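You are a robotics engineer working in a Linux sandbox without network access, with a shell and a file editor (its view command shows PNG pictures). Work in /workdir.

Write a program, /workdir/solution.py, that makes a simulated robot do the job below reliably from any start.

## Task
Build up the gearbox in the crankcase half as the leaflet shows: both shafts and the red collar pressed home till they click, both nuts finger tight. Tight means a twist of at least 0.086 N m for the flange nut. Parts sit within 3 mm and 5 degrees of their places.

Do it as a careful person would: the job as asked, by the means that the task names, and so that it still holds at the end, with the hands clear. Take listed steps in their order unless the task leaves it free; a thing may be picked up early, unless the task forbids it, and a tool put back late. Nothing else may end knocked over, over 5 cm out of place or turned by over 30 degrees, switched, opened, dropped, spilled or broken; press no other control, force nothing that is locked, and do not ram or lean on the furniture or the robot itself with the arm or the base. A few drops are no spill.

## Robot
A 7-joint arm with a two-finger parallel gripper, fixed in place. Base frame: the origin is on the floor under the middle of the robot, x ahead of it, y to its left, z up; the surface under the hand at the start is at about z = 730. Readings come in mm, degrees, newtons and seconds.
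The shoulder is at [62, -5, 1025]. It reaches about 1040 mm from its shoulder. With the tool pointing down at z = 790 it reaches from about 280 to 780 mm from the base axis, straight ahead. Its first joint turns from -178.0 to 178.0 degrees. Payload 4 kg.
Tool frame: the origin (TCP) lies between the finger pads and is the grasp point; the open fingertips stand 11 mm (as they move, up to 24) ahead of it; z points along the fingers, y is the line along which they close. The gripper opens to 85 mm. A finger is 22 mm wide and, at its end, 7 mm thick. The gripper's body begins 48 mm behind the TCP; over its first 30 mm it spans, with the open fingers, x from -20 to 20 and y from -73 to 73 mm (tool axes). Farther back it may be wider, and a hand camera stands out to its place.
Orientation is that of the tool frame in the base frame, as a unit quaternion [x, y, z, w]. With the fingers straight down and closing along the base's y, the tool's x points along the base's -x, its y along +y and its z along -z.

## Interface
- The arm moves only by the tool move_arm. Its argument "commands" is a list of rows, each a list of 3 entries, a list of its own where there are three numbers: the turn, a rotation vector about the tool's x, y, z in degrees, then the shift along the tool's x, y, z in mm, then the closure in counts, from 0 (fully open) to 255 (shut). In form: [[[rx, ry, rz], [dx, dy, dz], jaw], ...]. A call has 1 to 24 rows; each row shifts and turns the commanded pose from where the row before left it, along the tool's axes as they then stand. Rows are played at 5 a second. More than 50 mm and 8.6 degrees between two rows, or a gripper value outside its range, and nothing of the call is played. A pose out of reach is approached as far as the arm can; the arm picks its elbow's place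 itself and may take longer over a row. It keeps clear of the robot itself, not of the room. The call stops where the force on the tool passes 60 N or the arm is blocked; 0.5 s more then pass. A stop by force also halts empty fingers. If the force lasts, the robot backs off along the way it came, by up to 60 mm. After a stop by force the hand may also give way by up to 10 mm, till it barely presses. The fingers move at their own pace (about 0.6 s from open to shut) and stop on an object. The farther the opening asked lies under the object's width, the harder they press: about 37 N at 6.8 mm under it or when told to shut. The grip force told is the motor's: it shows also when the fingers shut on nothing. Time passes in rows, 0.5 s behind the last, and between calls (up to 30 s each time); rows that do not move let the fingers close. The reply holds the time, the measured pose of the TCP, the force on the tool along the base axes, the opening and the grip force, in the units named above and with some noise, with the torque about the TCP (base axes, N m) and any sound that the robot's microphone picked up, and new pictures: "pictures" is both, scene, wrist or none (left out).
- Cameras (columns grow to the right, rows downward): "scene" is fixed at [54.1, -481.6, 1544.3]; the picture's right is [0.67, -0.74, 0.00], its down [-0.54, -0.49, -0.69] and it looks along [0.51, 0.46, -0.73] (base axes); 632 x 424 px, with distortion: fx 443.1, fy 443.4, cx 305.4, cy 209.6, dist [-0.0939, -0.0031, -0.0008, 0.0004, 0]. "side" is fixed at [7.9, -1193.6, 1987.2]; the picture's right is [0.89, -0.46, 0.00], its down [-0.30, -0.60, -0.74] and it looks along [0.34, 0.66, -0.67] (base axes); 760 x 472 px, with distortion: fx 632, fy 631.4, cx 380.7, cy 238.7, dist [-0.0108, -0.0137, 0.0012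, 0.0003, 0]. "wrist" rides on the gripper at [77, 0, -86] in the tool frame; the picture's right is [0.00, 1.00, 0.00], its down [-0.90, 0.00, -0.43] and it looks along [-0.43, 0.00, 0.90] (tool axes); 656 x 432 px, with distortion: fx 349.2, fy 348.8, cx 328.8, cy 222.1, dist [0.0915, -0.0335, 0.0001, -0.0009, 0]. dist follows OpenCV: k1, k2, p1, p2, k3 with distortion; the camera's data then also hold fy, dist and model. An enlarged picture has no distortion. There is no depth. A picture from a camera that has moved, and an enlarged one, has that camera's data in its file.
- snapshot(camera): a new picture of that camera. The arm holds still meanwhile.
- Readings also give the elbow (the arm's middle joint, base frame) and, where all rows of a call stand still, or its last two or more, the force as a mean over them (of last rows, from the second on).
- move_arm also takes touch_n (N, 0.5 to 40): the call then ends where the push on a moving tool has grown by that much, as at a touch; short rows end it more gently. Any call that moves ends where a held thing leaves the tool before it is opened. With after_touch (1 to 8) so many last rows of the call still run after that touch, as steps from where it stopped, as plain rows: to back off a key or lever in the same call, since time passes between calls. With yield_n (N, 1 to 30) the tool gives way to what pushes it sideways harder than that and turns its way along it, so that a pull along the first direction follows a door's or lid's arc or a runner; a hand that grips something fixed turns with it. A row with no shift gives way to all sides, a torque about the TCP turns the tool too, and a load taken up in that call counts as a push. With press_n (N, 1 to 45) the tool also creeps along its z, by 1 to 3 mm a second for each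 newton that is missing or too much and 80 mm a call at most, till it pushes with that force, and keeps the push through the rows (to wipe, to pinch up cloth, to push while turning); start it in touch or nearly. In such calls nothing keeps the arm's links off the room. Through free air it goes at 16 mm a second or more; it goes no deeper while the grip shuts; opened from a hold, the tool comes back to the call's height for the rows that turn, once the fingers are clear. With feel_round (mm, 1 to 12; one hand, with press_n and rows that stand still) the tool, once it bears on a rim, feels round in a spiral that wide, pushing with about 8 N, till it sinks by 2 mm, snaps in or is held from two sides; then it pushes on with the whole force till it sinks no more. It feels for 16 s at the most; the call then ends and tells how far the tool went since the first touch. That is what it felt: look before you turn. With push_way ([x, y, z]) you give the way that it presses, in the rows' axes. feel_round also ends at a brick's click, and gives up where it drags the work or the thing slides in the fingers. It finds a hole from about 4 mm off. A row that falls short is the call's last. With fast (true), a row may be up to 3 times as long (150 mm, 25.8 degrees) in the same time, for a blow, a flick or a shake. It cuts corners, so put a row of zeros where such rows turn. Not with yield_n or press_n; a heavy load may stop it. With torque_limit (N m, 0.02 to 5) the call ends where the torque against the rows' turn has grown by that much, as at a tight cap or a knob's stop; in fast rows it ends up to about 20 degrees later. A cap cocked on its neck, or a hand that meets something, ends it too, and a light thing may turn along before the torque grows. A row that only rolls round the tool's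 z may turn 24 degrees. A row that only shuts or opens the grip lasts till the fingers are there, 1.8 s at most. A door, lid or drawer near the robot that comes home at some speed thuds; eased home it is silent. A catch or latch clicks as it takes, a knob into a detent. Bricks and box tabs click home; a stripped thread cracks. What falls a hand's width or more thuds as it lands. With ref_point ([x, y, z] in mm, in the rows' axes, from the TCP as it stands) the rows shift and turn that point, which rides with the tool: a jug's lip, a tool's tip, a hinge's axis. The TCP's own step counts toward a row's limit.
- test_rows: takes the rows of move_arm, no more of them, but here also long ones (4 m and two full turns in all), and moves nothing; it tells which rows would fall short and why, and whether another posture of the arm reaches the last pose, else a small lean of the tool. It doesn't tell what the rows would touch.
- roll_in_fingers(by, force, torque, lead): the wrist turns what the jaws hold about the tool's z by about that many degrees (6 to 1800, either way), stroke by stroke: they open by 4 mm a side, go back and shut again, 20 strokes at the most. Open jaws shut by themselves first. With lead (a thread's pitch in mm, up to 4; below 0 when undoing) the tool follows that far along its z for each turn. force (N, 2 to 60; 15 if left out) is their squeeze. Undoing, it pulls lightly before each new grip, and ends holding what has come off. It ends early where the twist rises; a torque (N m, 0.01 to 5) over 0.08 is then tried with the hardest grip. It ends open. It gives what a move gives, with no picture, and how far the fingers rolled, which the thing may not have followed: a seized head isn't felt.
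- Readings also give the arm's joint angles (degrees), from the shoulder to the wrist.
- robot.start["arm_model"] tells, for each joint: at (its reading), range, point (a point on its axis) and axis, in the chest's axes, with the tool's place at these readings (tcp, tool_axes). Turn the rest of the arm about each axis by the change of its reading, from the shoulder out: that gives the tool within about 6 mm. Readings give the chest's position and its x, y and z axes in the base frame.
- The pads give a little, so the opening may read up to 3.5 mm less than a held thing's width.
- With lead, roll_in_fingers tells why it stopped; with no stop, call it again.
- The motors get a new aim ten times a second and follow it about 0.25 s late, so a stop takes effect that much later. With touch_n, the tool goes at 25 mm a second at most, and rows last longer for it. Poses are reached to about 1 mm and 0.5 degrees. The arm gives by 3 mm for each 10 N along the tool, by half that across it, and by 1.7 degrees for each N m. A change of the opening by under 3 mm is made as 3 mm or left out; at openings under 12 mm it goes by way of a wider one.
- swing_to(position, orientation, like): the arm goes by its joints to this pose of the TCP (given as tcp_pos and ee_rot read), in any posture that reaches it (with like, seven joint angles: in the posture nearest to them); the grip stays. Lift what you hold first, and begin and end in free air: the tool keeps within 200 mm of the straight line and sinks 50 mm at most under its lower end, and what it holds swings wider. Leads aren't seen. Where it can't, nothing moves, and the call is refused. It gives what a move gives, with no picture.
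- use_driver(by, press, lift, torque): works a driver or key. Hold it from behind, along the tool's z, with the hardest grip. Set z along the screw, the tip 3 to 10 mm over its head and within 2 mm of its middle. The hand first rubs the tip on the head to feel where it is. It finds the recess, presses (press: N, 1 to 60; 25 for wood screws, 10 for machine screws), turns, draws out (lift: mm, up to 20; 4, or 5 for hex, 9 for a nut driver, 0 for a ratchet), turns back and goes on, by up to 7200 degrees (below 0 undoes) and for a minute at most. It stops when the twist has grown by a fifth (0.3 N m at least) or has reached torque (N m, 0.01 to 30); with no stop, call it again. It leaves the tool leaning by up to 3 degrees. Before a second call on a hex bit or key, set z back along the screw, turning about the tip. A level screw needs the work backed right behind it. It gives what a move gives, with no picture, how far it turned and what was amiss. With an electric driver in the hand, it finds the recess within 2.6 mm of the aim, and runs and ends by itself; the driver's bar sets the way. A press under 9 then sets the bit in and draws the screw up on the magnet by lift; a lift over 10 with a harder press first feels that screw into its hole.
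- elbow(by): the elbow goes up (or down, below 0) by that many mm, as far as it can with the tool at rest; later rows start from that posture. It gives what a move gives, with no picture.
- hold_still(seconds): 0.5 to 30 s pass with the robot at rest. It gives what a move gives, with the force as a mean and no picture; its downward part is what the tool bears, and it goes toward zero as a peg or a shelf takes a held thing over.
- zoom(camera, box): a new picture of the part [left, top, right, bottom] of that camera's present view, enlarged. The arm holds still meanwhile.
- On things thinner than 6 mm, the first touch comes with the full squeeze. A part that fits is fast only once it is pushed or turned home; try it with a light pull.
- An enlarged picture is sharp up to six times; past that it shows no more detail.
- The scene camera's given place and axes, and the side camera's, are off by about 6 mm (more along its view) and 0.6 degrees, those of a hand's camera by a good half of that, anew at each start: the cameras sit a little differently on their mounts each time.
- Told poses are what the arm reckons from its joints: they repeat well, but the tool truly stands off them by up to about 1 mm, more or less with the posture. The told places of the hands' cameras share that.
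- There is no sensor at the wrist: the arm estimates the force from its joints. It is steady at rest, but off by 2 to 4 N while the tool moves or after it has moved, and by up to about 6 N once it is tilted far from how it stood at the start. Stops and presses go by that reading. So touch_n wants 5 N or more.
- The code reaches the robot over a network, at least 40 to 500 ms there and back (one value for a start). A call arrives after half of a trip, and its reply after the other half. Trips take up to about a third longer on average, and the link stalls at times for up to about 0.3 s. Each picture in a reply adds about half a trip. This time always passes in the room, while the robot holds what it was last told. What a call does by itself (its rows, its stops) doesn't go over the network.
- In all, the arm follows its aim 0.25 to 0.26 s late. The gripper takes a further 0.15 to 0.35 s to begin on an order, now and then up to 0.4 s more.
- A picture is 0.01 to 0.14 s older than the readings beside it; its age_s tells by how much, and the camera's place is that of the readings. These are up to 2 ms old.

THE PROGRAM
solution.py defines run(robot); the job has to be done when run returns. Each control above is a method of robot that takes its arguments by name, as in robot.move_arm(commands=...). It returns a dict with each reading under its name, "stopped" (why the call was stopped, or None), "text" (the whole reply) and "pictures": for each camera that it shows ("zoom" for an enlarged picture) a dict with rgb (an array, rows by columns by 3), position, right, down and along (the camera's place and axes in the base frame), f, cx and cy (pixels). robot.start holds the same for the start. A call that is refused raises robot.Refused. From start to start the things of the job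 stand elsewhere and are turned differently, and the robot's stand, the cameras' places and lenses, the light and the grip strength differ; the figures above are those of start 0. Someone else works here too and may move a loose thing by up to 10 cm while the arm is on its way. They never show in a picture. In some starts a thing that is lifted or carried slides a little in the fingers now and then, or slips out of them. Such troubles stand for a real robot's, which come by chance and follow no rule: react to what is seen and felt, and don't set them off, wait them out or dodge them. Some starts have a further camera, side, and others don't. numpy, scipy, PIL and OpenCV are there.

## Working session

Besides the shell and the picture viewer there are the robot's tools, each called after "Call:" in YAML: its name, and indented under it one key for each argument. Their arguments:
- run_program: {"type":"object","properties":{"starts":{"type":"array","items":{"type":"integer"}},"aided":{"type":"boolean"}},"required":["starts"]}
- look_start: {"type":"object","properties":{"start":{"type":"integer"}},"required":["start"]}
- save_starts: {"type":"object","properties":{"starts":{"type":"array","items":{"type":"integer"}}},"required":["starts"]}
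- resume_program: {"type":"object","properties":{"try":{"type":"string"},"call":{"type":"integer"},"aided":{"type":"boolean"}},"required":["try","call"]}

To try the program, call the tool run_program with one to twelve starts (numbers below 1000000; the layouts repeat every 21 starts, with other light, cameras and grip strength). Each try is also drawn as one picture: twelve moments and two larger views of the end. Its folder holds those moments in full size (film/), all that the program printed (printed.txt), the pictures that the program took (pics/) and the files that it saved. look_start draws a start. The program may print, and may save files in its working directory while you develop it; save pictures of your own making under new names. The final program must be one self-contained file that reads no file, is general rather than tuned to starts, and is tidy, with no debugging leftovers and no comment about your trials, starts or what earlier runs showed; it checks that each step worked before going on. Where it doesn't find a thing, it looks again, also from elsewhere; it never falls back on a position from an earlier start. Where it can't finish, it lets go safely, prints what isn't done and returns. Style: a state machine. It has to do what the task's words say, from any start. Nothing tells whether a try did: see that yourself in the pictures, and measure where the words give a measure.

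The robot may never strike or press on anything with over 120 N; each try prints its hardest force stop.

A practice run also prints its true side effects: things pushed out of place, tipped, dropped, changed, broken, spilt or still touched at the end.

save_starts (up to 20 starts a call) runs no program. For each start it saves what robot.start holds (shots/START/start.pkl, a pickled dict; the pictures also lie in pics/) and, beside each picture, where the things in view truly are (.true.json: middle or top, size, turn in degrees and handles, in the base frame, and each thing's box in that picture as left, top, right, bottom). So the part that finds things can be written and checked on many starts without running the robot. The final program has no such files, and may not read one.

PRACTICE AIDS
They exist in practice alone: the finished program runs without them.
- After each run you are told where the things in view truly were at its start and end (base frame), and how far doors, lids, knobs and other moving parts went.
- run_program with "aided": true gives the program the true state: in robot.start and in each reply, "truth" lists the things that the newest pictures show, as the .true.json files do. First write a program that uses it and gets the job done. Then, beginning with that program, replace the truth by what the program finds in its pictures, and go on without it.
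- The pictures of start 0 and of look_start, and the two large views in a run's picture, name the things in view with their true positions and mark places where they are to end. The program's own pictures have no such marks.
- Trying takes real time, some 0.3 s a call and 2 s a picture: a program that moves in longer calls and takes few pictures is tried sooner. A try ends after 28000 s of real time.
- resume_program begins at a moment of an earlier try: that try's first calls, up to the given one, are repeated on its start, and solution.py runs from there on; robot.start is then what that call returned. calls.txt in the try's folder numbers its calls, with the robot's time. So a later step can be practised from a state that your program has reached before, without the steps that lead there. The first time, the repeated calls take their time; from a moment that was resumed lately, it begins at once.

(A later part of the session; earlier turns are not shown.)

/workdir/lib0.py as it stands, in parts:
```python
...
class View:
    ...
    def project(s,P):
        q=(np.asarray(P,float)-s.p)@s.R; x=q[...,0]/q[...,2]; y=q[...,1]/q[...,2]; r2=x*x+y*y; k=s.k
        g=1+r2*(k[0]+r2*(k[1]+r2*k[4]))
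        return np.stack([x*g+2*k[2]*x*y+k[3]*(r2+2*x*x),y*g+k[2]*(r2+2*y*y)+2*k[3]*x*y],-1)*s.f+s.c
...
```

```bash
cd /workdir; ls; ls -la --time-style=full-iso runs/010_*/printed.txt; cat lib0.py; cat lib2.py
```

```text
lib0.py
lib1.py
lib2.py
meas.py
meas2.py
meas3.py
mont.py
my
pics
runs
shots
solution.py
start0
-rw-r--r-- 1 agent agent  353 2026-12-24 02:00:24.794260317 +0000 runs/010_start1/printed.txt
-rw-r--r-- 1 agent agent 1098 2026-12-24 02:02:17.881253463 +0000 runs/010_start10/printed.txt
-rw-r--r-- 1 agent agent  353 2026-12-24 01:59:55.794441895 +0000 runs/010_start11/printed.txt
-rw-r--r-- 1 agent agent 1160 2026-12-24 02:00:39.469024393 +0000 runs/010_start12/printed.txt
-rw-r--r-- 1 agent agent  293 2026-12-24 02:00:26.405389704 +0000 runs/010_start2/printed.txt
-rw-r--r-- 1 agent agent  596 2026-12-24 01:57:57.642398296 +0000 runs/010_start3/printed.txt
-rw-r--r-- 1 agent agent  456 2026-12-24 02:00:19.831624327 +0000 runs/010_start4/printed.txt
-rw-r--r-- 1 agent agent  440 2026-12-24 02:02:08.473274964 +0000 runs/010_start5/printed.txt
-rw-r--r-- 1 agent agent  341 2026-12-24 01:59:59.670309507 +0000 runs/010_start6/printed.txt
-rw-r--r-- 1 agent agent  835 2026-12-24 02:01:16.404227621 +0000 runs/010_start7/printed.txt
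-rw-r--r-- 1 agent agent  247 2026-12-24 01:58:09.470178516 +0000 runs/010_start8/printed.txt
-rw-r--r-- 1 agent agent  561 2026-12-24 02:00:55.563587775 +0000 runs/010_start9/printed.txt
import numpy as np, cv2, time, pickle
from scipy.spatial.transform import Rotation as Rot
DOWN=np.diag([-1.,1.,-1.])
def ori(yaw=0,tilt=0):
    return Rot.from_euler('z',yaw,degrees=True).as_matrix()@Rot.from_euler('y',-tilt,degrees=True).as_matrix()@DOWN
class Arm:
    def __init__(s,robot):
        s.r=robot; s.take(robot.start); s.cp=s.p.copy(); s.cR=s.R.copy(); s.jaw=0
    def take(s,r):
        if 'tcp_pos' in r:
            s.last=r; s.p=np.array(r['tcp_pos'],float); s.R=Rot.from_quat(r['ee_rot']).as_matrix()
        return r
    def rows(s,p,R,step=40,astep=8,jaw=None):
        jaw=s.jaw if jaw is None else jaw
        p=np.array(p,float)
        rv=Rot.from_matrix(s.cR.T@R).as_rotvec(degrees=True)
        n=int(max(1,np.ceil(np.linalg.norm(p-s.cp)/step),np.ceil(np.linalg.norm(rv)/astep)))
        out=[];Rk=s.cR.copy();d=(p-s.cp)/n
        for i in range(n):
            out.append([(rv/n).tolist(),(Rk.T@d).tolist(),jaw])
            Rk=Rk@Rot.from_rotvec(rv/n,degrees=True).as_matrix()
        return out
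    def go(s,p,R=None,step=40,astep=8,jaw=None,**k):
        R=s.cR if R is None else R
        rows=s.rows(p,R,step,astep,jaw)
        if jaw is not None: s.jaw=jaw
        for i in range(0,len(rows),24):
            r=s.take(s.r.move_arm(commands=rows[i:i+24],**k))
            if r['stopped']: print('STOP',r['stopped']);break
        print('go',np.round(p,1),'err',np.round(s.p-p,2),np.round(Rot.from_matrix(s.R@R.T).as_rotvec(degrees=True),2),'F',r['force'],'w',r['gripper_width'],'t',r['time_s'])
        s.cp=np.array(p,float);s.cR=R
        return r
class View:
    def __init__(s,pic):
        s.pic=pic; s.rgb=pic.get('rgb'); s.p=np.array(pic['position'],float)
        s.R=Rot.from_matrix(np.column_stack([pic['right'],pic['down'],pic['along']])).as_matrix()
        s.f=np.array([pic['f'],pic.get('fy',pic['f'])]); s.c=np.array([pic['cx'],pic['cy']]); s.k=np.array(pic.get('dist',np.zeros(5)),float)
    def project(s,P):
        q=(np.asarray(P,float)-s.p)@s.R; x=q[...,0]/q[...,2]; y=q[...,1]/q[...,2]; r2=x*x+y*y; k=s.k
        g=1+r2*(k[0]+r2*(k[1]+r2*k[4]))
        return np.stack([x*g+2*k[2]*x*y+k[3]*(r2+2*x*x),y*g+k[2]*(r2+2*y*y)+2*k[3]*x*y],-1)*s.f+s.c
    def ray(s,uv):
        K=np.array([[s.f[0],0,s.c[0]],[0,s.f[1],s.c[1]],[0,0,1]])
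        n=cv2.undistortPoints(np.array(uv,float).reshape(-1,1,2),K,s.k).reshape(-1,2)
        return np.c_[n,np.ones(len(n))]@s.R.T
    def onz(s,uv,z):
        d=s.ray(uv); return s.p+d*((z-s.p[2])/d[:,2:3])
def loadview(f):
    import json
    d=json.load(open(f.replace('.png','.json'))); d['rgb']=cv2.imread(f)[...,::-1].copy(); return View(d)
class Kin:
    def __init__(s,start):
        m=start['arm_model']; s.at=np.array(m['at']); s.pt=np.array(m['point']); s.ax=np.array(m['axis']); s.ax/=np.linalg.norm(s.ax,axis=1)[:,None]
        s.tcp=np.array(m['tcp']); s.Rt=Rot.from_matrix(np.array(m['tool_axes']).T).as_matrix(); s.o=np.array(start['chest position']); s.rng=np.array(m['range'])
    def fk(s,q):
        R=np.eye(3);t=s.o.copy();P=[];A=[]
        Rs=Rot.from_rotvec(s.ax*np.radians(q-s.at)[:,None]).as_matrix()
        for p,a,Rj in zip(s.pt,s.ax,Rs):
            P.append(R@p+t);A.append(R@a); t=t+R@(p-Rj@p); R=R@Rj
        return R@s.tcp+t,R@s.Rt,np.array(P),np.array(A)
    def ik(s,p,R):
        az=np.degrees(np.arctan2(p[1],p[0]-60)); yaw=np.degrees(np.arctan2(-R[1,0],-R[0,0]))
        q=np.array([az,40,0,80,0,60,(yaw-az)%360-180.]); fr=[0,1,3,4,5,6]
        for i in range(60):
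            t,Rt,P,A=s.fk(q); e=np.r_[p-t,300*Rot.from_matrix(R@Rt.T).as_rotvec()]
            if np.linalg.norm(e)<.05: break
            J=np.vstack([np.cross(A,t-P).T,300*A.T])[:,fr]
            q[fr]+=np.clip(np.degrees(np.linalg.solve(J.T@J+25*np.eye(6),J.T@e)),-15,15); q[3]=max(q[3],3)
        return q,np.linalg.norm(e)
def tip(w): return float(np.interp(w,[0,18.5,35,60,85],[24,24.2,22.8,18.9,10.8]))
def jaw(w): return int(round(np.interp(w,[0,17.9,34.7,52.1,68.9,85],[255,200,150,100,50,0])))
def rz(a): return Rot.from_euler('z',a,degrees=True).as_matrix()
def azim(p): return np.degrees(np.arctan2(p[1],p[0]-61))
def lean(p,R,reach=715):
    az=azim(p); t=rz(az)@[0,-1,0]
    for a in range(0,60):
        Q=Rot.from_rotvec(t*a,degrees=True).as_matrix()@R
        if np.linalg.norm(p-309.5*Q[:,2]-[61,0,1025])<reach: break
    return Q
class Y:
    def __init__(s,robot):
        s.r=robot; s.j=0; s.K=Kin(robot.start); v=View(robot.start['pictures']['wrist'])
        s.bias=np.array(robot.start['tcp_pos'])-(v.p+v.R@[0,32.3,110.9]); s.take(robot.start)
    def take(s,r):
        s.last=r; s.p=np.array(r['tcp_pos'])-s.bias; s.R=Rot.from_quat(r['ee_rot']).as_matrix()
        if r['stopped'] or 'heard' in r or 'out of reach' in r['text']: print('  !',r['time_s'],s.p.round(1),r['gripper_width'],r['stopped'],r.get('heard'),'out of reach' in r['text'])
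        return r
    def play(s,poses,**k):
        rows=[];p,R=s.p,s.R
        for q,Q in poses:
            rv=Rot.from_matrix(R.T@Q).as_rotvec(degrees=True); n=int(max(1,np.ceil(np.linalg.norm(q-p)/49),np.ceil(np.linalg.norm(rv)/8.5))); d=(q-p)/n
            for i in range(n):
                rows.append([(rv/n).tolist(),(R.T@d).tolist(),s.j]); R=R@Rot.from_rotvec(rv/n,degrees=True).as_matrix()
            p=q
        for i in range(0,len(rows),24):
            r=s.take(s.r.move_arm(commands=rows[i:i+24],**k))
            if r['stopped']: break
        return r
    def go(s,p,R=None,step=45,**k):
        p=np.array(p,float); R=s.R if R is None else R; n=int(max(1,np.ceil(np.linalg.norm(p-s.p)/step))); rv=Rot.from_matrix(s.R.T@R).as_rotvec()
        return s.play([(s.p+(p-s.p)*i/n,s.R@Rot.from_rotvec(rv*i/n).as_matrix()) for i in range(1,n+1)],**k)
    def travel(s,p,R,**k):
        def split(p,R):
            az=azim(p); Q=rz(-az)@R; sw=Rot.align_vectors([Q[:,2]],[[0,0,-1]])[0]; F=sw.inv().as_matrix()@Q
            return np.r_[az,np.hypot(p[0]-61,p[1]),p[2],np.degrees(np.arctan2(-F[1,0],-F[0,0]))%360-360,sw.as_rotvec(degrees=True)[:2]]
        a=split(s.p,s.R); b=split(np.array(p,float),R); d=b-a
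        n=int(np.ceil(max(1,np.linalg.norm([np.radians(d[0])*max(a[1],b[1]),d[1],d[2]])/48,(np.linalg.norm([abs(d[0]+d[3]),d[4],d[5]]))/8.2)))
        P=[]
        for i in range(1,n+1):
            c=a+d*i/n; q=rz(c[0])@[c[1],0,c[2]]+[61,0,0]
            P.append((q,lean(q,rz(c[0])@Rot.from_rotvec([c[4],c[5],0],degrees=True).as_matrix()@ori(c[3]),724)))
        return s.play(P,**k)
    def grip(s,w):
        s.j=jaw(w); return s.take(s.r.move_arm(commands=[[[0,0,0],[0,0,0],s.j]]))
    def zoomat(s,P,rad):
        c=dict(s.r.start['pictures']['wrist']); v=View(c); v.p=s.p+s.R@[77,0,-86]; v.R=s.R@np.array([[0,-.9023,-.4311],[1,0,0],[0,-.4311,.9023]])
        uv=v.project(P); h=rad*349/((np.array(P)-v.p)@v.R[:,2]); h=min(max(h,36),215); u=np.clip(uv[0],1.5*h,656-1.5*h); w=np.clip(uv[1],h,432-h)
        return s.r.zoom(camera='wrist',box=[int(u-1.5*h),int(w-h),int(u+1.5*h),int(w+h)])['pictures']['zoom']
def pack(pic):
    d=dict(pic); d['png']=cv2.imencode('.png',d.pop('rgb'))[1].tobytes(); return d
```

```bash
cd /workdir; cat meas.py; echo ------; cat solution.py | tail -n 150
```

```text
from lib0 import *
from scipy.optimize import least_squares
from scipy.ndimage import gaussian_filter1d
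import copy
def corrected(v,x):
    w=copy.copy(v); w.p=v.p+v.R@x[:3]; w.R=v.R@Rot.from_rotvec(x[3:6],degrees=True).as_matrix(); return w
def samp(ch,uv):
    return cv2.remap(ch,uv[...,0].astype(np.float32),uv[...,1].astype(np.float32),cv2.INTER_LINEAR,borderMode=cv2.BORDER_REPLICATE)
def circ(c,r,t): return np.array(c)+np.stack([r*np.cos(t),r*np.sin(t),0*t],-1)
def edges(v,ch,c,r,sign,reach,n=120):
    t=np.arange(n)*2*np.pi/n
    a=v.project(circ(c,r,t)); b=v.project(circ(c,r+.1,t)); d=(b-a); L=np.linalg.norm(d,axis=1,keepdims=True); d/=L
    w=int(reach*L.mean()*10)+2
    s=np.arange(-w,w+.1,.5)
    pr=samp(ch,a[:,None]+s[None,:,None]*d[:,None])
    g=gaussian_filter1d(pr,2,axis=1,order=1)
    if g.ndim==3: g=np.linalg.norm(g,axis=2)
    else: g=g*sign if sign else abs(g)
    k=np.clip(g.argmax(1),1,len(s)-2); i=np.arange(n)
    den=g[i,k-1]-2*g[i,k]+g[i,k+1]; off=np.clip(.5*(g[i,k-1]-g[i,k+1])/np.minimum(den,-1e-9),-1,1)
    uv=a+(s[k]+off*.5)[:,None]*d
    H,W=ch.shape[:2]
    ok=(g[i,k]>.3*np.median(g[i,k]))&(uv[:,0]>3)&(uv[:,0]<W-4)&(uv[:,1]>3)&(uv[:,1]<H-4)
    return uv[ok]
def red(v): f=v.rgb.astype(np.float32); return f[...,0]-f[...,1]
if __name__=='__main__':
    d=pickle.load(open('runs/004_start0/geo.pkl','rb'))
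    V=[View(e['zoom']) for e in d[:10]]
    # seeds
    obs=[]
    for i,v in enumerate(V):
        m=(red(v)>45).astype(np.uint8); n,lab,st,ce=cv2.connectedComponentsWithStats(m)
        for k in range(1,n):
            if st[k,4]<1500: continue
            ys,xs=np.nonzero(lab==k); P=v.onz(np.c_[xs,ys],752)
            A=np.c_[2*P[:,:2],np.ones(len(P))]; s=np.linalg.lstsq(A,(P[:,:2]**2).sum(1),rcond=None)[0]
            rr=np.hypot(*(P[:,:2]-s[:2]).T); lo,hi=np.percentile(rr,[1,99])
            print(i,s[:2].round(2),lo.round(2),hi.round(2))
            b=int(s[1]>0)
            obs.append((i,b,0,edges(v,red(v),[*s[:2],752],lo,1,1.)))
            obs.append((i,b,1,edges(v,red(v),[*s[:2],752],hi,-1,1.)))
    def res(x,split=False):
        o=[]
        for i,b,j,uv in obs:
            P=corrected(V[i],x).onz(uv,x[10]); o.append(np.hypot(*(P[:,:2]-x[6+2*b:8+2*b]).T)-x[11+2*b+j])
        return o if split else np.concatenate(o)
    s=least_squares(res,[0,0,0,0,0,0,620,-20,620,20,752,10,14,9,13],loss='soft_l1',f_scale=.1)
    print(s.x.round(3),np.median(abs(s.fun)))
    for (i,b,j,uv) in obs:
        if j==1:
            P=corrected(V[i],s.x).onz(uv,s.x[10]); A=np.c_[2*P[:,:2],np.ones(len(P))]; q=np.linalg.lstsq(A,(P[:,:2]**2).sum(1),rcond=None)[0]
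            print(i,b,(q[:2]-s.x[6+2*b:8+2*b]).round(2),np.sqrt(q[2]+q[:2]@q[:2]).round(3),d[i]['q'])
    np.save('my/cal0.npy',s.x[:6])
    for e in d[::6]:
        v=View(e['wide']); print((e['R'].T@(v.p-e['tcp'])).round(2),(e['R'].T@v.R).round(4).ravel())
------
            s.last=r; s.p=np.array(r['tcp_pos'],float); s.R=Rot.from_quat(r['ee_rot']).as_matrix()
        return r
    def rows(s,p,R,step=40,astep=8,jaw=None):
        jaw=s.jaw if jaw is None else jaw
        p=np.array(p,float)
        rv=Rot.from_matrix(s.cR.T@R).as_rotvec(degrees=True)
        n=int(max(1,np.ceil(np.linalg.norm(p-s.cp)/step),np.ceil(np.linalg.norm(rv)/astep)))
        out=[];Rk=s.cR.copy();d=(p-s.cp)/n
        for i in range(n):
            out.append([(rv/n).tolist(),(Rk.T@d).tolist(),jaw])
            Rk=Rk@Rot.from_rotvec(rv/n,degrees=True).as_matrix()
        return out
    def go(s,p,R=None,step=40,astep=8,jaw=None,**k):
        R=s.cR if R is None else R
        rows=s.rows(p,R,step,astep,jaw)
        if jaw is not None: s.jaw=jaw
        for i in range(0,len(rows),24):
            r=s.take(s.r.move_arm(commands=rows[i:i+24],**k))
            if r['stopped']: print('STOP',r['stopped']);break
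        print('go',np.round(p,1),'err',np.round(s.p-p,2),np.round(Rot.from_matrix(s.R@R.T).as_rotvec(degrees=True),2),'F',r['force'],'w',r['gripper_width'],'t',r['time_s'])
        s.cp=np.array(p,float);s.cR=R
        return r
class View:
    def __init__(s,pic):
        s.pic=pic; s.rgb=pic.get('rgb'); s.p=np.array(pic['position'],float)
        s.R=Rot.from_matrix(np.column_stack([pic['right'],pic['down'],pic['along']])).as_matrix()
        s.f=np.array([pic['f'],pic.get('fy',pic['f'])]); s.c=np.array([pic['cx'],pic['cy']]); s.k=np.array(pic.get('dist',np.zeros(5)),float)
    def project(s,P):
        q=(np.asarray(P,float)-s.p)@s.R; x=q[...,0]/q[...,2]; y=q[...,1]/q[...,2]; r2=x*x+y*y; k=s.k
        g=1+r2*(k[0]+r2*(k[1]+r2*k[4]))
        return np.stack([x*g+2*k[2]*x*y+k[3]*(r2+2*x*x),y*g+k[2]*(r2+2*y*y)+2*k[3]*x*y],-1)*s.f+s.c
    def ray(s,uv):
        K=np.array([[s.f[0],0,s.c[0]],[0,s.f[1],s.c[1]],[0,0,1]])
        n=cv2.undistortPoints(np.array(uv,float).reshape(-1,1,2),K,s.k).reshape(-1,2)
        return np.c_[n,np.ones(len(n))]@s.R.T
    def onz(s,uv,z):
        d=s.ray(uv); return s.p+d*((z-s.p[2])/d[:,2:3])
def loadview(f):
    import json
    d=json.load(open(f.replace('.png','.json'))); d['rgb']=cv2.imread(f)[...,::-1].copy(); return View(d)
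class Kin:
    def __init__(s,start):
        m=start['arm_model']; s.at=np.array(m['at']); s.pt=np.array(m['point']); s.ax=np.array(m['axis']); s.ax/=np.linalg.norm(s.ax,axis=1)[:,None]
        s.tcp=np.array(m['tcp']); s.Rt=Rot.from_matrix(np.array(m['tool_axes']).T).as_matrix(); s.o=np.array(start['chest position']); s.rng=np.array(m['range'])
    def fk(s,q):
        R=np.eye(3);t=s.o.copy();P=[];A=[]
        Rs=Rot.from_rotvec(s.ax*np.radians(q-s.at)[:,None]).as_matrix()
        for p,a,Rj in zip(s.pt,s.ax,Rs):
            P.append(R@p+t);A.append(R@a); t=t+R@(p-Rj@p); R=R@Rj
        return R@s.tcp+t,R@s.Rt,np.array(P),np.array(A)
    def ik(s,p,R):
        az=np.degrees(np.arctan2(p[1],p[0]-60)); yaw=np.degrees(np.arctan2(-R[1,0],-R[0,0]))
        q=np.array([az,40,0,80,0,60,(yaw-az)%360-180.]); fr=[0,1,3,4,5,6]
        for i in range(60):
            t,Rt,P,A=s.fk(q); e=np.r_[p-t,300*Rot.from_matrix(R@Rt.T).as_rotvec()]
            if np.linalg.norm(e)<.05: break
            J=np.vstack([np.cross(A,t-P).T,300*A.T])[:,fr]
            q[fr]+=np.clip(np.degrees(np.linalg.solve(J.T@J+25*np.eye(6),J.T@e)),-15,15); q[3]=max(q[3],3)
        return q,np.linalg.norm(e)
def tip(w): return float(np.interp(w,[0,18.5,35,60,85],[24,24.2,22.8,18.9,10.8]))
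def jaw(w): return int(round(np.interp(w,[0,17.9,34.7,52.1,68.9,85],[255,200,150,100,50,0])))
def rz(a): return Rot.from_euler('z',a,degrees=True).as_matrix()
def azim(p): return np.degrees(np.arctan2(p[1],p[0]-61))
def lean(p,R,reach=715):
    az=azim(p); t=rz(az)@[0,-1,0]
    for a in range(0,60):
        Q=Rot.from_rotvec(t*a,degrees=True).as_matrix()@R
        if np.linalg.norm(p-309.5*Q[:,2]-[61,0,1025])<reach: break
    return Q
class Y:
    def __init__(s,robot):
        s.r=robot; s.j=0; s.K=Kin(robot.start); v=View(robot.start['pictures']['wrist'])
        s.bias=np.array(robot.start['tcp_pos'])-(v.p+v.R@[0,32.3,110.9]); s.take(robot.start)
    def take(s,r):
        s.last=r; s.p=np.array(r['tcp_pos'])-s.bias; s.R=Rot.from_quat(r['ee_rot']).as_matrix()
        if r['stopped'] or 'heard' in r or 'out of reach' in r['text']: print('  !',r['time_s'],s.p.round(1),r['gripper_width'],r['stopped'],r.get('heard'),'out of reach' in r['text'])
        return r
    def play(s,poses,**k):
        rows=[];p,R=s.p,s.R
        for q,Q in poses:
            rv=Rot.from_matrix(R.T@Q).as_rotvec(degrees=True); n=int(max(1,np.ceil(np.linalg.norm(q-p)/49),np.ceil(np.linalg.norm(rv)/8.5))); d=(q-p)/n
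            for i in range(n):
                rows.append([(rv/n).tolist(),(R.T@d).tolist(),s.j]); R=R@Rot.from_rotvec(rv/n,degrees=True).as_matrix()
            p=q
        for i in range(0,len(rows),24):
            r=s.take(s.r.move_arm(commands=rows[i:i+24],**k))
            if r['stopped']: break
        return r
    def go(s,p,R=None,step=45,**k):
        p=np.array(p,float); R=s.R if R is None else R; n=int(max(1,np.ceil(np.linalg.norm(p-s.p)/step))); rv=Rot.from_matrix(s.R.T@R).as_rotvec()
        return s.play([(s.p+(p-s.p)*i/n,s.R@Rot.from_rotvec(rv*i/n).as_matrix()) for i in range(1,n+1)],**k)
    def travel(s,p,R,**k):
        def split(p,R):
            az=azim(p); Q=rz(-az)@R; sw=Rot.align_vectors([Q[:,2]],[[0,0,-1]])[0]; F=sw.inv().as_matrix()@Q
            return np.r_[az,np.hypot(p[0]-61,p[1]),p[2],np.degrees(np.arctan2(-F[1,0],-F[0,0]))%360-360,sw.as_rotvec(degrees=True)[:2]]
        a=split(s.p,s.R); b=split(np.array(p,float),R); d=b-a
        n=int(np.ceil(max(1,np.linalg.norm([np.radians(d[0])*max(a[1],b[1]),d[1],d[2]])/48,(np.linalg.norm([abs(d[0]+d[3]),d[4],d[5]]))/8.2)))
        P=[]
        for i in range(1,n+1):
            c=a+d*i/n; q=rz(c[0])@[c[1],0,c[2]]+[61,0,0]
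            P.append((q,lean(q,rz(c[0])@Rot.from_rotvec([c[4],c[5],0],degrees=True).as_matrix()@ori(c[3]),724)))
        return s.play(P,**k)
    def grip(s,w):
        s.j=jaw(w); return s.take(s.r.move_arm(commands=[[[0,0,0],[0,0,0],s.j]]))
    def zoomat(s,P,rad):
        c=dict(s.r.start['pictures']['wrist']); v=View(c); v.p=s.p+s.R@[77,0,-86]; v.R=s.R@np.array([[0,-.9023,-.4311],[1,0,0],[0,-.4311,.9023]])
        uv=v.project(P); h=rad*349/((np.array(P)-v.p)@v.R[:,2]); h=min(max(h,36),215); u=np.clip(uv[0],1.5*h,656-1.5*h); w=np.clip(uv[1],h,432-h)
        return s.r.zoom(camera='wrist',box=[int(u-1.5*h),int(w-h),int(u+1.5*h),int(w+h)])['pictures']['zoom']
def pack(pic):
    d=dict(pic); d['png']=cv2.imencode('.png',d.pop('rgb'))[1].tobytes(); return d
def run(robot):
    t0=time.time(); y=Y(robot); data=[]; T=robot.start['truth']
    def rec(tag,pic,**k): data.append(dict(tag=tag,pic=pack(pic),p=y.p,R=y.R,w=y.last['gripper_width'],q=y.last['joint angles'],**k))
    for x_,y_,yaw in ((520,-310,-90),(560,-20,-90),(560,20,-270),(520,280,-270)):
        y.travel([x_,y_,1100],ori(yaw)); rec('survey',robot.snapshot(camera='wrist')['pictures']['wrist'])
        for t in y.last['truth']:
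            if not any(np.allclose(t['centre'],u['centre'],atol=2) for u in T): T=T+[t]
    print('survey',y.last['time_s'],time.time()-t0,y.last['joint angles'])
    case=[t for t in T if 'crank' in t['name']][0]; c=np.array(case['centre'][:2]+[756.]); cy=case['yaw']
    for yaw,back,z,tilt in ((-270,0,990,0),(-270,70,885,0),(-180,0,885,0),(-90,0,885,0),(-90,70,885,0),(-90,70,990,0),(-90,30,890,20)):
        R=ori(yaw)@Rot.from_euler('y',tilt,degrees=True).as_matrix(); p=np.array([c[0],c[1],z])-ori(yaw)[:,0]*back
        y.travel(p,R); y.go(p,R); rec('calib',y.zoomat(c,45)); 
    rec('case',robot.snapshot(camera='wrist')['pictures']['wrist'])
    print('calib',y.last['time_s'],time.time()-t0,y.last['joint angles'])
    n=0
    for t in T:
        P=np.array(t['centre'],float); w=t['size'][0]
        if w>100 or P[0]>650 or np.hypot(P[0]-61,P[1])>680 or P[1]>400: continue
        if min(np.linalg.norm(P[:2]-u['centre'][:2])-(u['size'][0]/2+(45 if u['size'][2]>20 else 0)) for u in T if u is not t)<w/2+22: continue
        n+=1
        if n>9: break
        h=t['size'][2]; R=ori(azim(P)-120); y.j=jaw(min(85,w+14))
        y.travel([P[0],P[1],915]-R[:,0]*50,R); y.go([P[0],P[1],850]-R[:,0]*50,R); rec('look',y.zoomat(P+[0,0,h/2],w/2+15),name=t['name'],P=P)
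        now=min((u for u in robot.snapshot(camera='wrist')['truth'] if u['name']==t['name']),key=lambda u:np.linalg.norm(u['centre']-P),default=t)
        if np.linalg.norm(now['centre']-P)>3: print('MOVED',t['name'],P,now); y.go([*y.p[:2],915]); continue
        z=(731.5 if h<20 else 750)+tip(w); y.go([P[0],P[1],z+40+h],R); y.go([P[0],P[1],z],R,step=25); y.grip(0); w0=y.last['gripper_width']; tg=y.last['time_s']
        def state(tag):
            rec(tag,y.zoomat(y.p+y.R@[0,0,18],38),name=t['name'],dz=z-730); r=robot.snapshot(camera='wrist')
            u=min((u for u in r['truth'] if u['name']==t['name']),key=lambda u:np.linalg.norm(u['centre']-y.p),default=None)
            if u is None: print('   ',tag,'not seen'); return False
            off=y.R.T@(u['centre']-y.p)-[0,0,z-P[2]]
            if np.linalg.norm(off)>2.2 or u['tilt']>1 or abs(y.last['gripper_width']-w0)>1: print('   SLID',tag,t['name'],off.round(1),u['tilt'],u['centre'],w0,y.last['gripper_width'],round(y.last['time_s']-tg,1))
            return np.linalg.norm(off)<15
        y.go([P[0],P[1],925],R); ok=state('lift')
        if ok: y.travel([c[0],c[1],925],ori(cy if cy<-30 else -180)); ok=state('hover')
        if ok:
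            y.travel([P[0],P[1],925],R); y.go([P[0],P[1],z+12],R); y.go([P[0],P[1],z+.3],R,step=6); y.grip(w+12)
        y.go([*y.p[:2],915]); print(t['name'],ok,y.last['time_s'],y.last['joint angles'][2])
    print('end',y.last['time_s'],time.time()-t0)
    pickle.dump(dict(data=data,T=T),open('data.pkl','wb'))
```

```bash
cd /workdir; cat > dl.py <<'E'
import pickle, cv2, numpy as np
from lib0 import View
def load(n):
    d=pickle.load(open(f'runs/010_start{n}/data.pkl','rb'))
    for e in d['data']:
        e['pic']['rgb']=cv2.imdecode(np.frombuffer(e['pic']['png'],np.uint8),1)
    return d
def mont(ims,cols,name,scale=1):
    h=max(i.shape[0] for i in ims); w=max(i.shape[1] for i in ims); rows=-(-len(ims)//cols)
    M=np.zeros((rows*h,cols*w,3),np.uint8)
    for k,i in enumerate(ims):
        if i.ndim==2: i=np.dstack([i]*3)
        M[k//cols*h:k//cols*h+i.shape[0],k%cols*w:k%cols*w+i.shape[1]]=i
    if scale!=1: M=cv2.resize(M,None,fx=scale,fy=scale,interpolation=cv2.INTER_AREA if scale<1 else cv2.INTER_CUBIC)
    cv2.imwrite('my/'+name+'.png',M[...,::-1])
E
python3 -c "
from dl import *
d=load(1)
print([e['tag'] for e in d['data']])
mont([e['pic']['rgb'] for e in d['data'] if e['tag']=='survey'],2,'sv1')
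for t in d['T']: print(t)
"
```

```text
['survey', 'survey', 'survey', 'survey', 'calib', 'calib', 'calib', 'calib', 'calib', 'calib', 'calib', 'case', 'look', 'lift', 'hover', 'look', 'lift', 'hover', 'look', 'lift', 'hover', 'look', 'lift', 'hover', 'look', 'lift', 'hover']
{'name': 'crankcase half', 'centre': [674.0, -3.0, 787.0], 'size': [216.0, 135.0, 114.0], 'yaw': -69.0, 'tilt': 0, 'foot_top_z': [730.0, 844.0]}
{'name': 'red ringed bright gear', 'centre': [453.0, 144.0, 736.0], 'size': [31.0, 31.0, 12.0], 'yaw': -107.0, 'tilt': 0, 'foot_top_z': [730.0, 742.0]}
{'name': 'red ringed dark gear', 'centre': [430.0, 226.0, 736.0], 'size': [59.0, 59.0, 12.0], 'yaw': 77.0, 'tilt': 0, 'foot_top_z': [730.0, 742.0]}
{'name': 'yellow ringed bright gear', 'centre': [753.0, 184.0, 736.0], 'size': [37.0, 37.0, 12.0], 'yaw': -34.0, 'tilt': 0, 'foot_top_z': [730.0, 742.0]}
{'name': 'yellow ringed dark gear', 'centre': [690.0, -265.0, 736.0], 'size': [53.0, 53.0, 12.0], 'yaw': 16.0, 'tilt': 0, 'foot_top_z': [730.0, 742.0]}
{'name': 'green ringed bright gear', 'centre': [485.0, 39.0, 736.0], 'size': [43.0, 43.0, 12.0], 'yaw': -65.0, 'tilt': 0, 'foot_top_z': [730.0, 742.0]}
{'name': 'green ringed dark gear', 'centre': [739.0, 386.0, 736.0], 'size': [47.0, 47.0, 12.0], 'yaw': 108.0, 'tilt': 0, 'foot_top_z': [730.0, 742.0]}
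{'name': 'blue ringed bright gear', 'centre': [760.0, 270.0, 736.0], 'size': [51.0, 51.0, 12.0], 'yaw': -164.0, 'tilt': 0, 'foot_top_z': [730.0, 742.0]}
{'name': 'blue ringed dark gear', 'centre': [521.0, -66.0, 736.0], 'size': [39.0, 39.0, 12.0], 'yaw': -162.0, 'tilt': 0, 'foot_top_z': [730.0, 742.0]}
{'name': 'small bronze spacer', 'centre': [470.0, -226.0, 735.0], 'size': [19.0, 19.0, 10.0], 'yaw': -124.0, 'tilt': 0, 'foot_top_z': [730.0, 740.0]}
{'name': 'large bronze spacer', 'centre': [378.0, 307.0, 735.0], 'size': [26.0, 26.0, 10.0], 'yaw': 67.0, 'tilt': 0, 'foot_top_z': [730.0, 740.0]}
{'name': 'distance tube', 'centre': [428.0, 440.0, 757.0], 'size': [21.0, 21.0, 55.0], 'yaw': 127.0, 'tilt': 0, 'foot_top_z': [730.0, 785.0]}
{'name': 'distance tube', 'centre': [458.0, -182.0, 757.0], 'size': [21.0, 21.0, 55.0], 'yaw': 128.0, 'tilt': 0, 'foot_top_z': [730.0, 785.0]}
{'name': 'bearing bridge', 'centre': [832.0, 426.0, 735.0], 'size': [194.0, 46.0, 10.0], 'yaw': -81.0, 'tilt': 0, 'foot_top_z': [730.0, 740.0]}
{'name': 'black oil seal', 'centre': [819.0, -12.0, 734.0], 'size': [30.0, 30.0, 8.0], 'yaw': -8.0, 'tilt': 0, 'foot_top_z': [730.0, 738.0]}
{'name': 'front sprocket', 'centre': [376.0, -20.0, 735.0], 'size': [58.0, 58.0, 10.0], 'yaw': 39.0, 'tilt': 0, 'foot_top_z': [730.0, 740.0]}
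```

View /workdir/my/sv1.png

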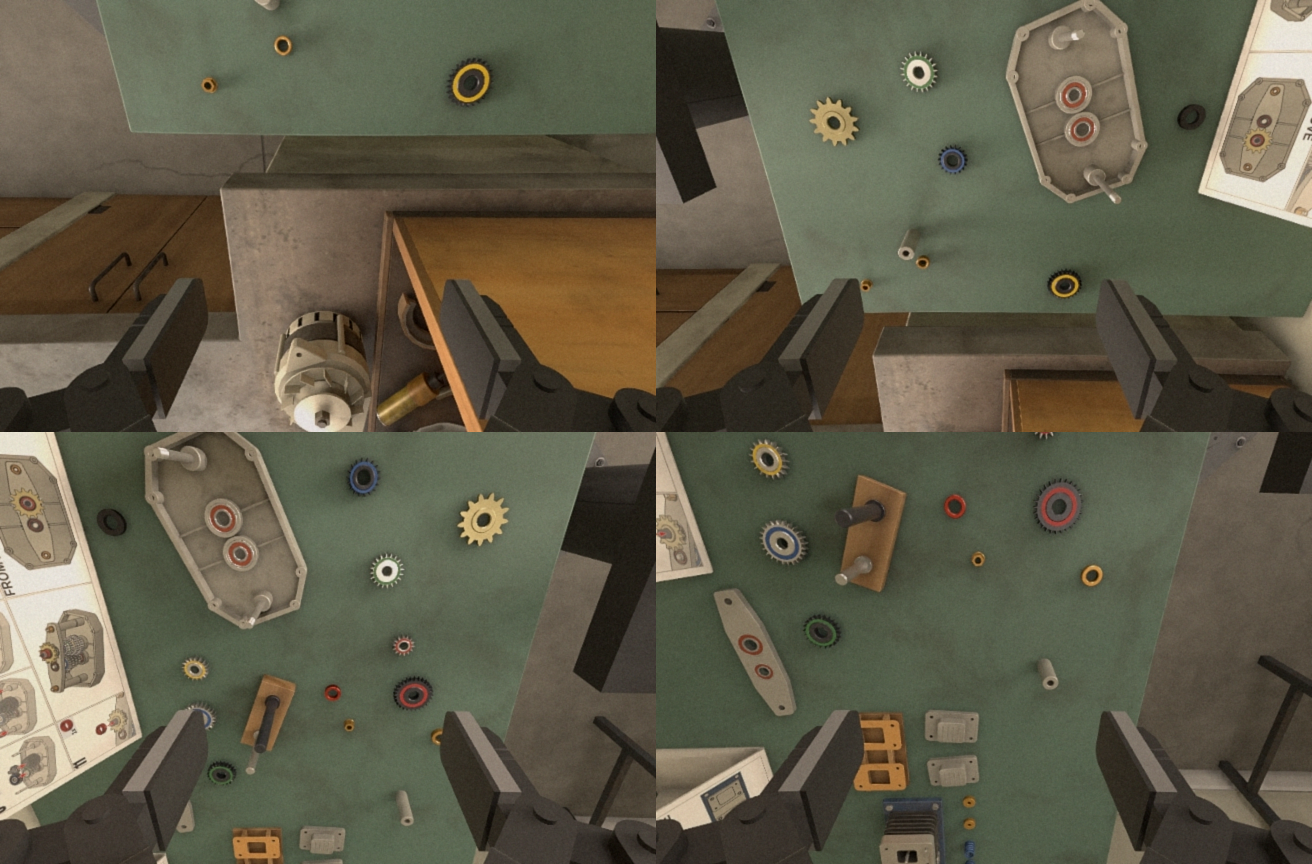

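```bash
cd /workdir; cat > rect.py <<'E'
from dl import *
def rect(v,z=735,res=1.5):
    X,Yy=np.meshgrid(np.arange(1000,250,-res),np.arange(700,-650,-res),indexing='ij')
    P=np.stack([X,Yy,0*X+z],-1); uv=v.project(P); q=(P-v.p)@v.R
    ok=(q[...,2]>10)&(abs(q[...,0]/q[...,2])<1.0)&(abs(q[...,1]/q[...,2])<.7)&(uv[...,0]>=0)&(uv[...,0]<655)&(uv[...,1]>=0)&(uv[...,1]<285)
    im=cv2.remap(v.rgb,uv[...,0].astype('f4'),uv[...,1].astype('f4'),cv2.INTER_LINEAR)
    return im,ok,np.linalg.norm(P-v.p,axis=-1)
if __name__=='__main__':
  out=[]
  for n in range(1,13):
    d=load(n); R=[rect(View(e['pic']),res=2) for e in d['data'] if e['tag']=='survey']
    D=np.stack([np.where(o,dd,1e9) for i,o,dd in R]); k=D.argmin(0); im=np.choose(k[...,None],[r[0] for r in R]); im[D.min(0)>1e8]=0
    out.append(im)
  mont(out[:6],2,'rectA'); mont(out[6:],2,'rectB')
E
python3 rect.py
```

```text
(no output)
```

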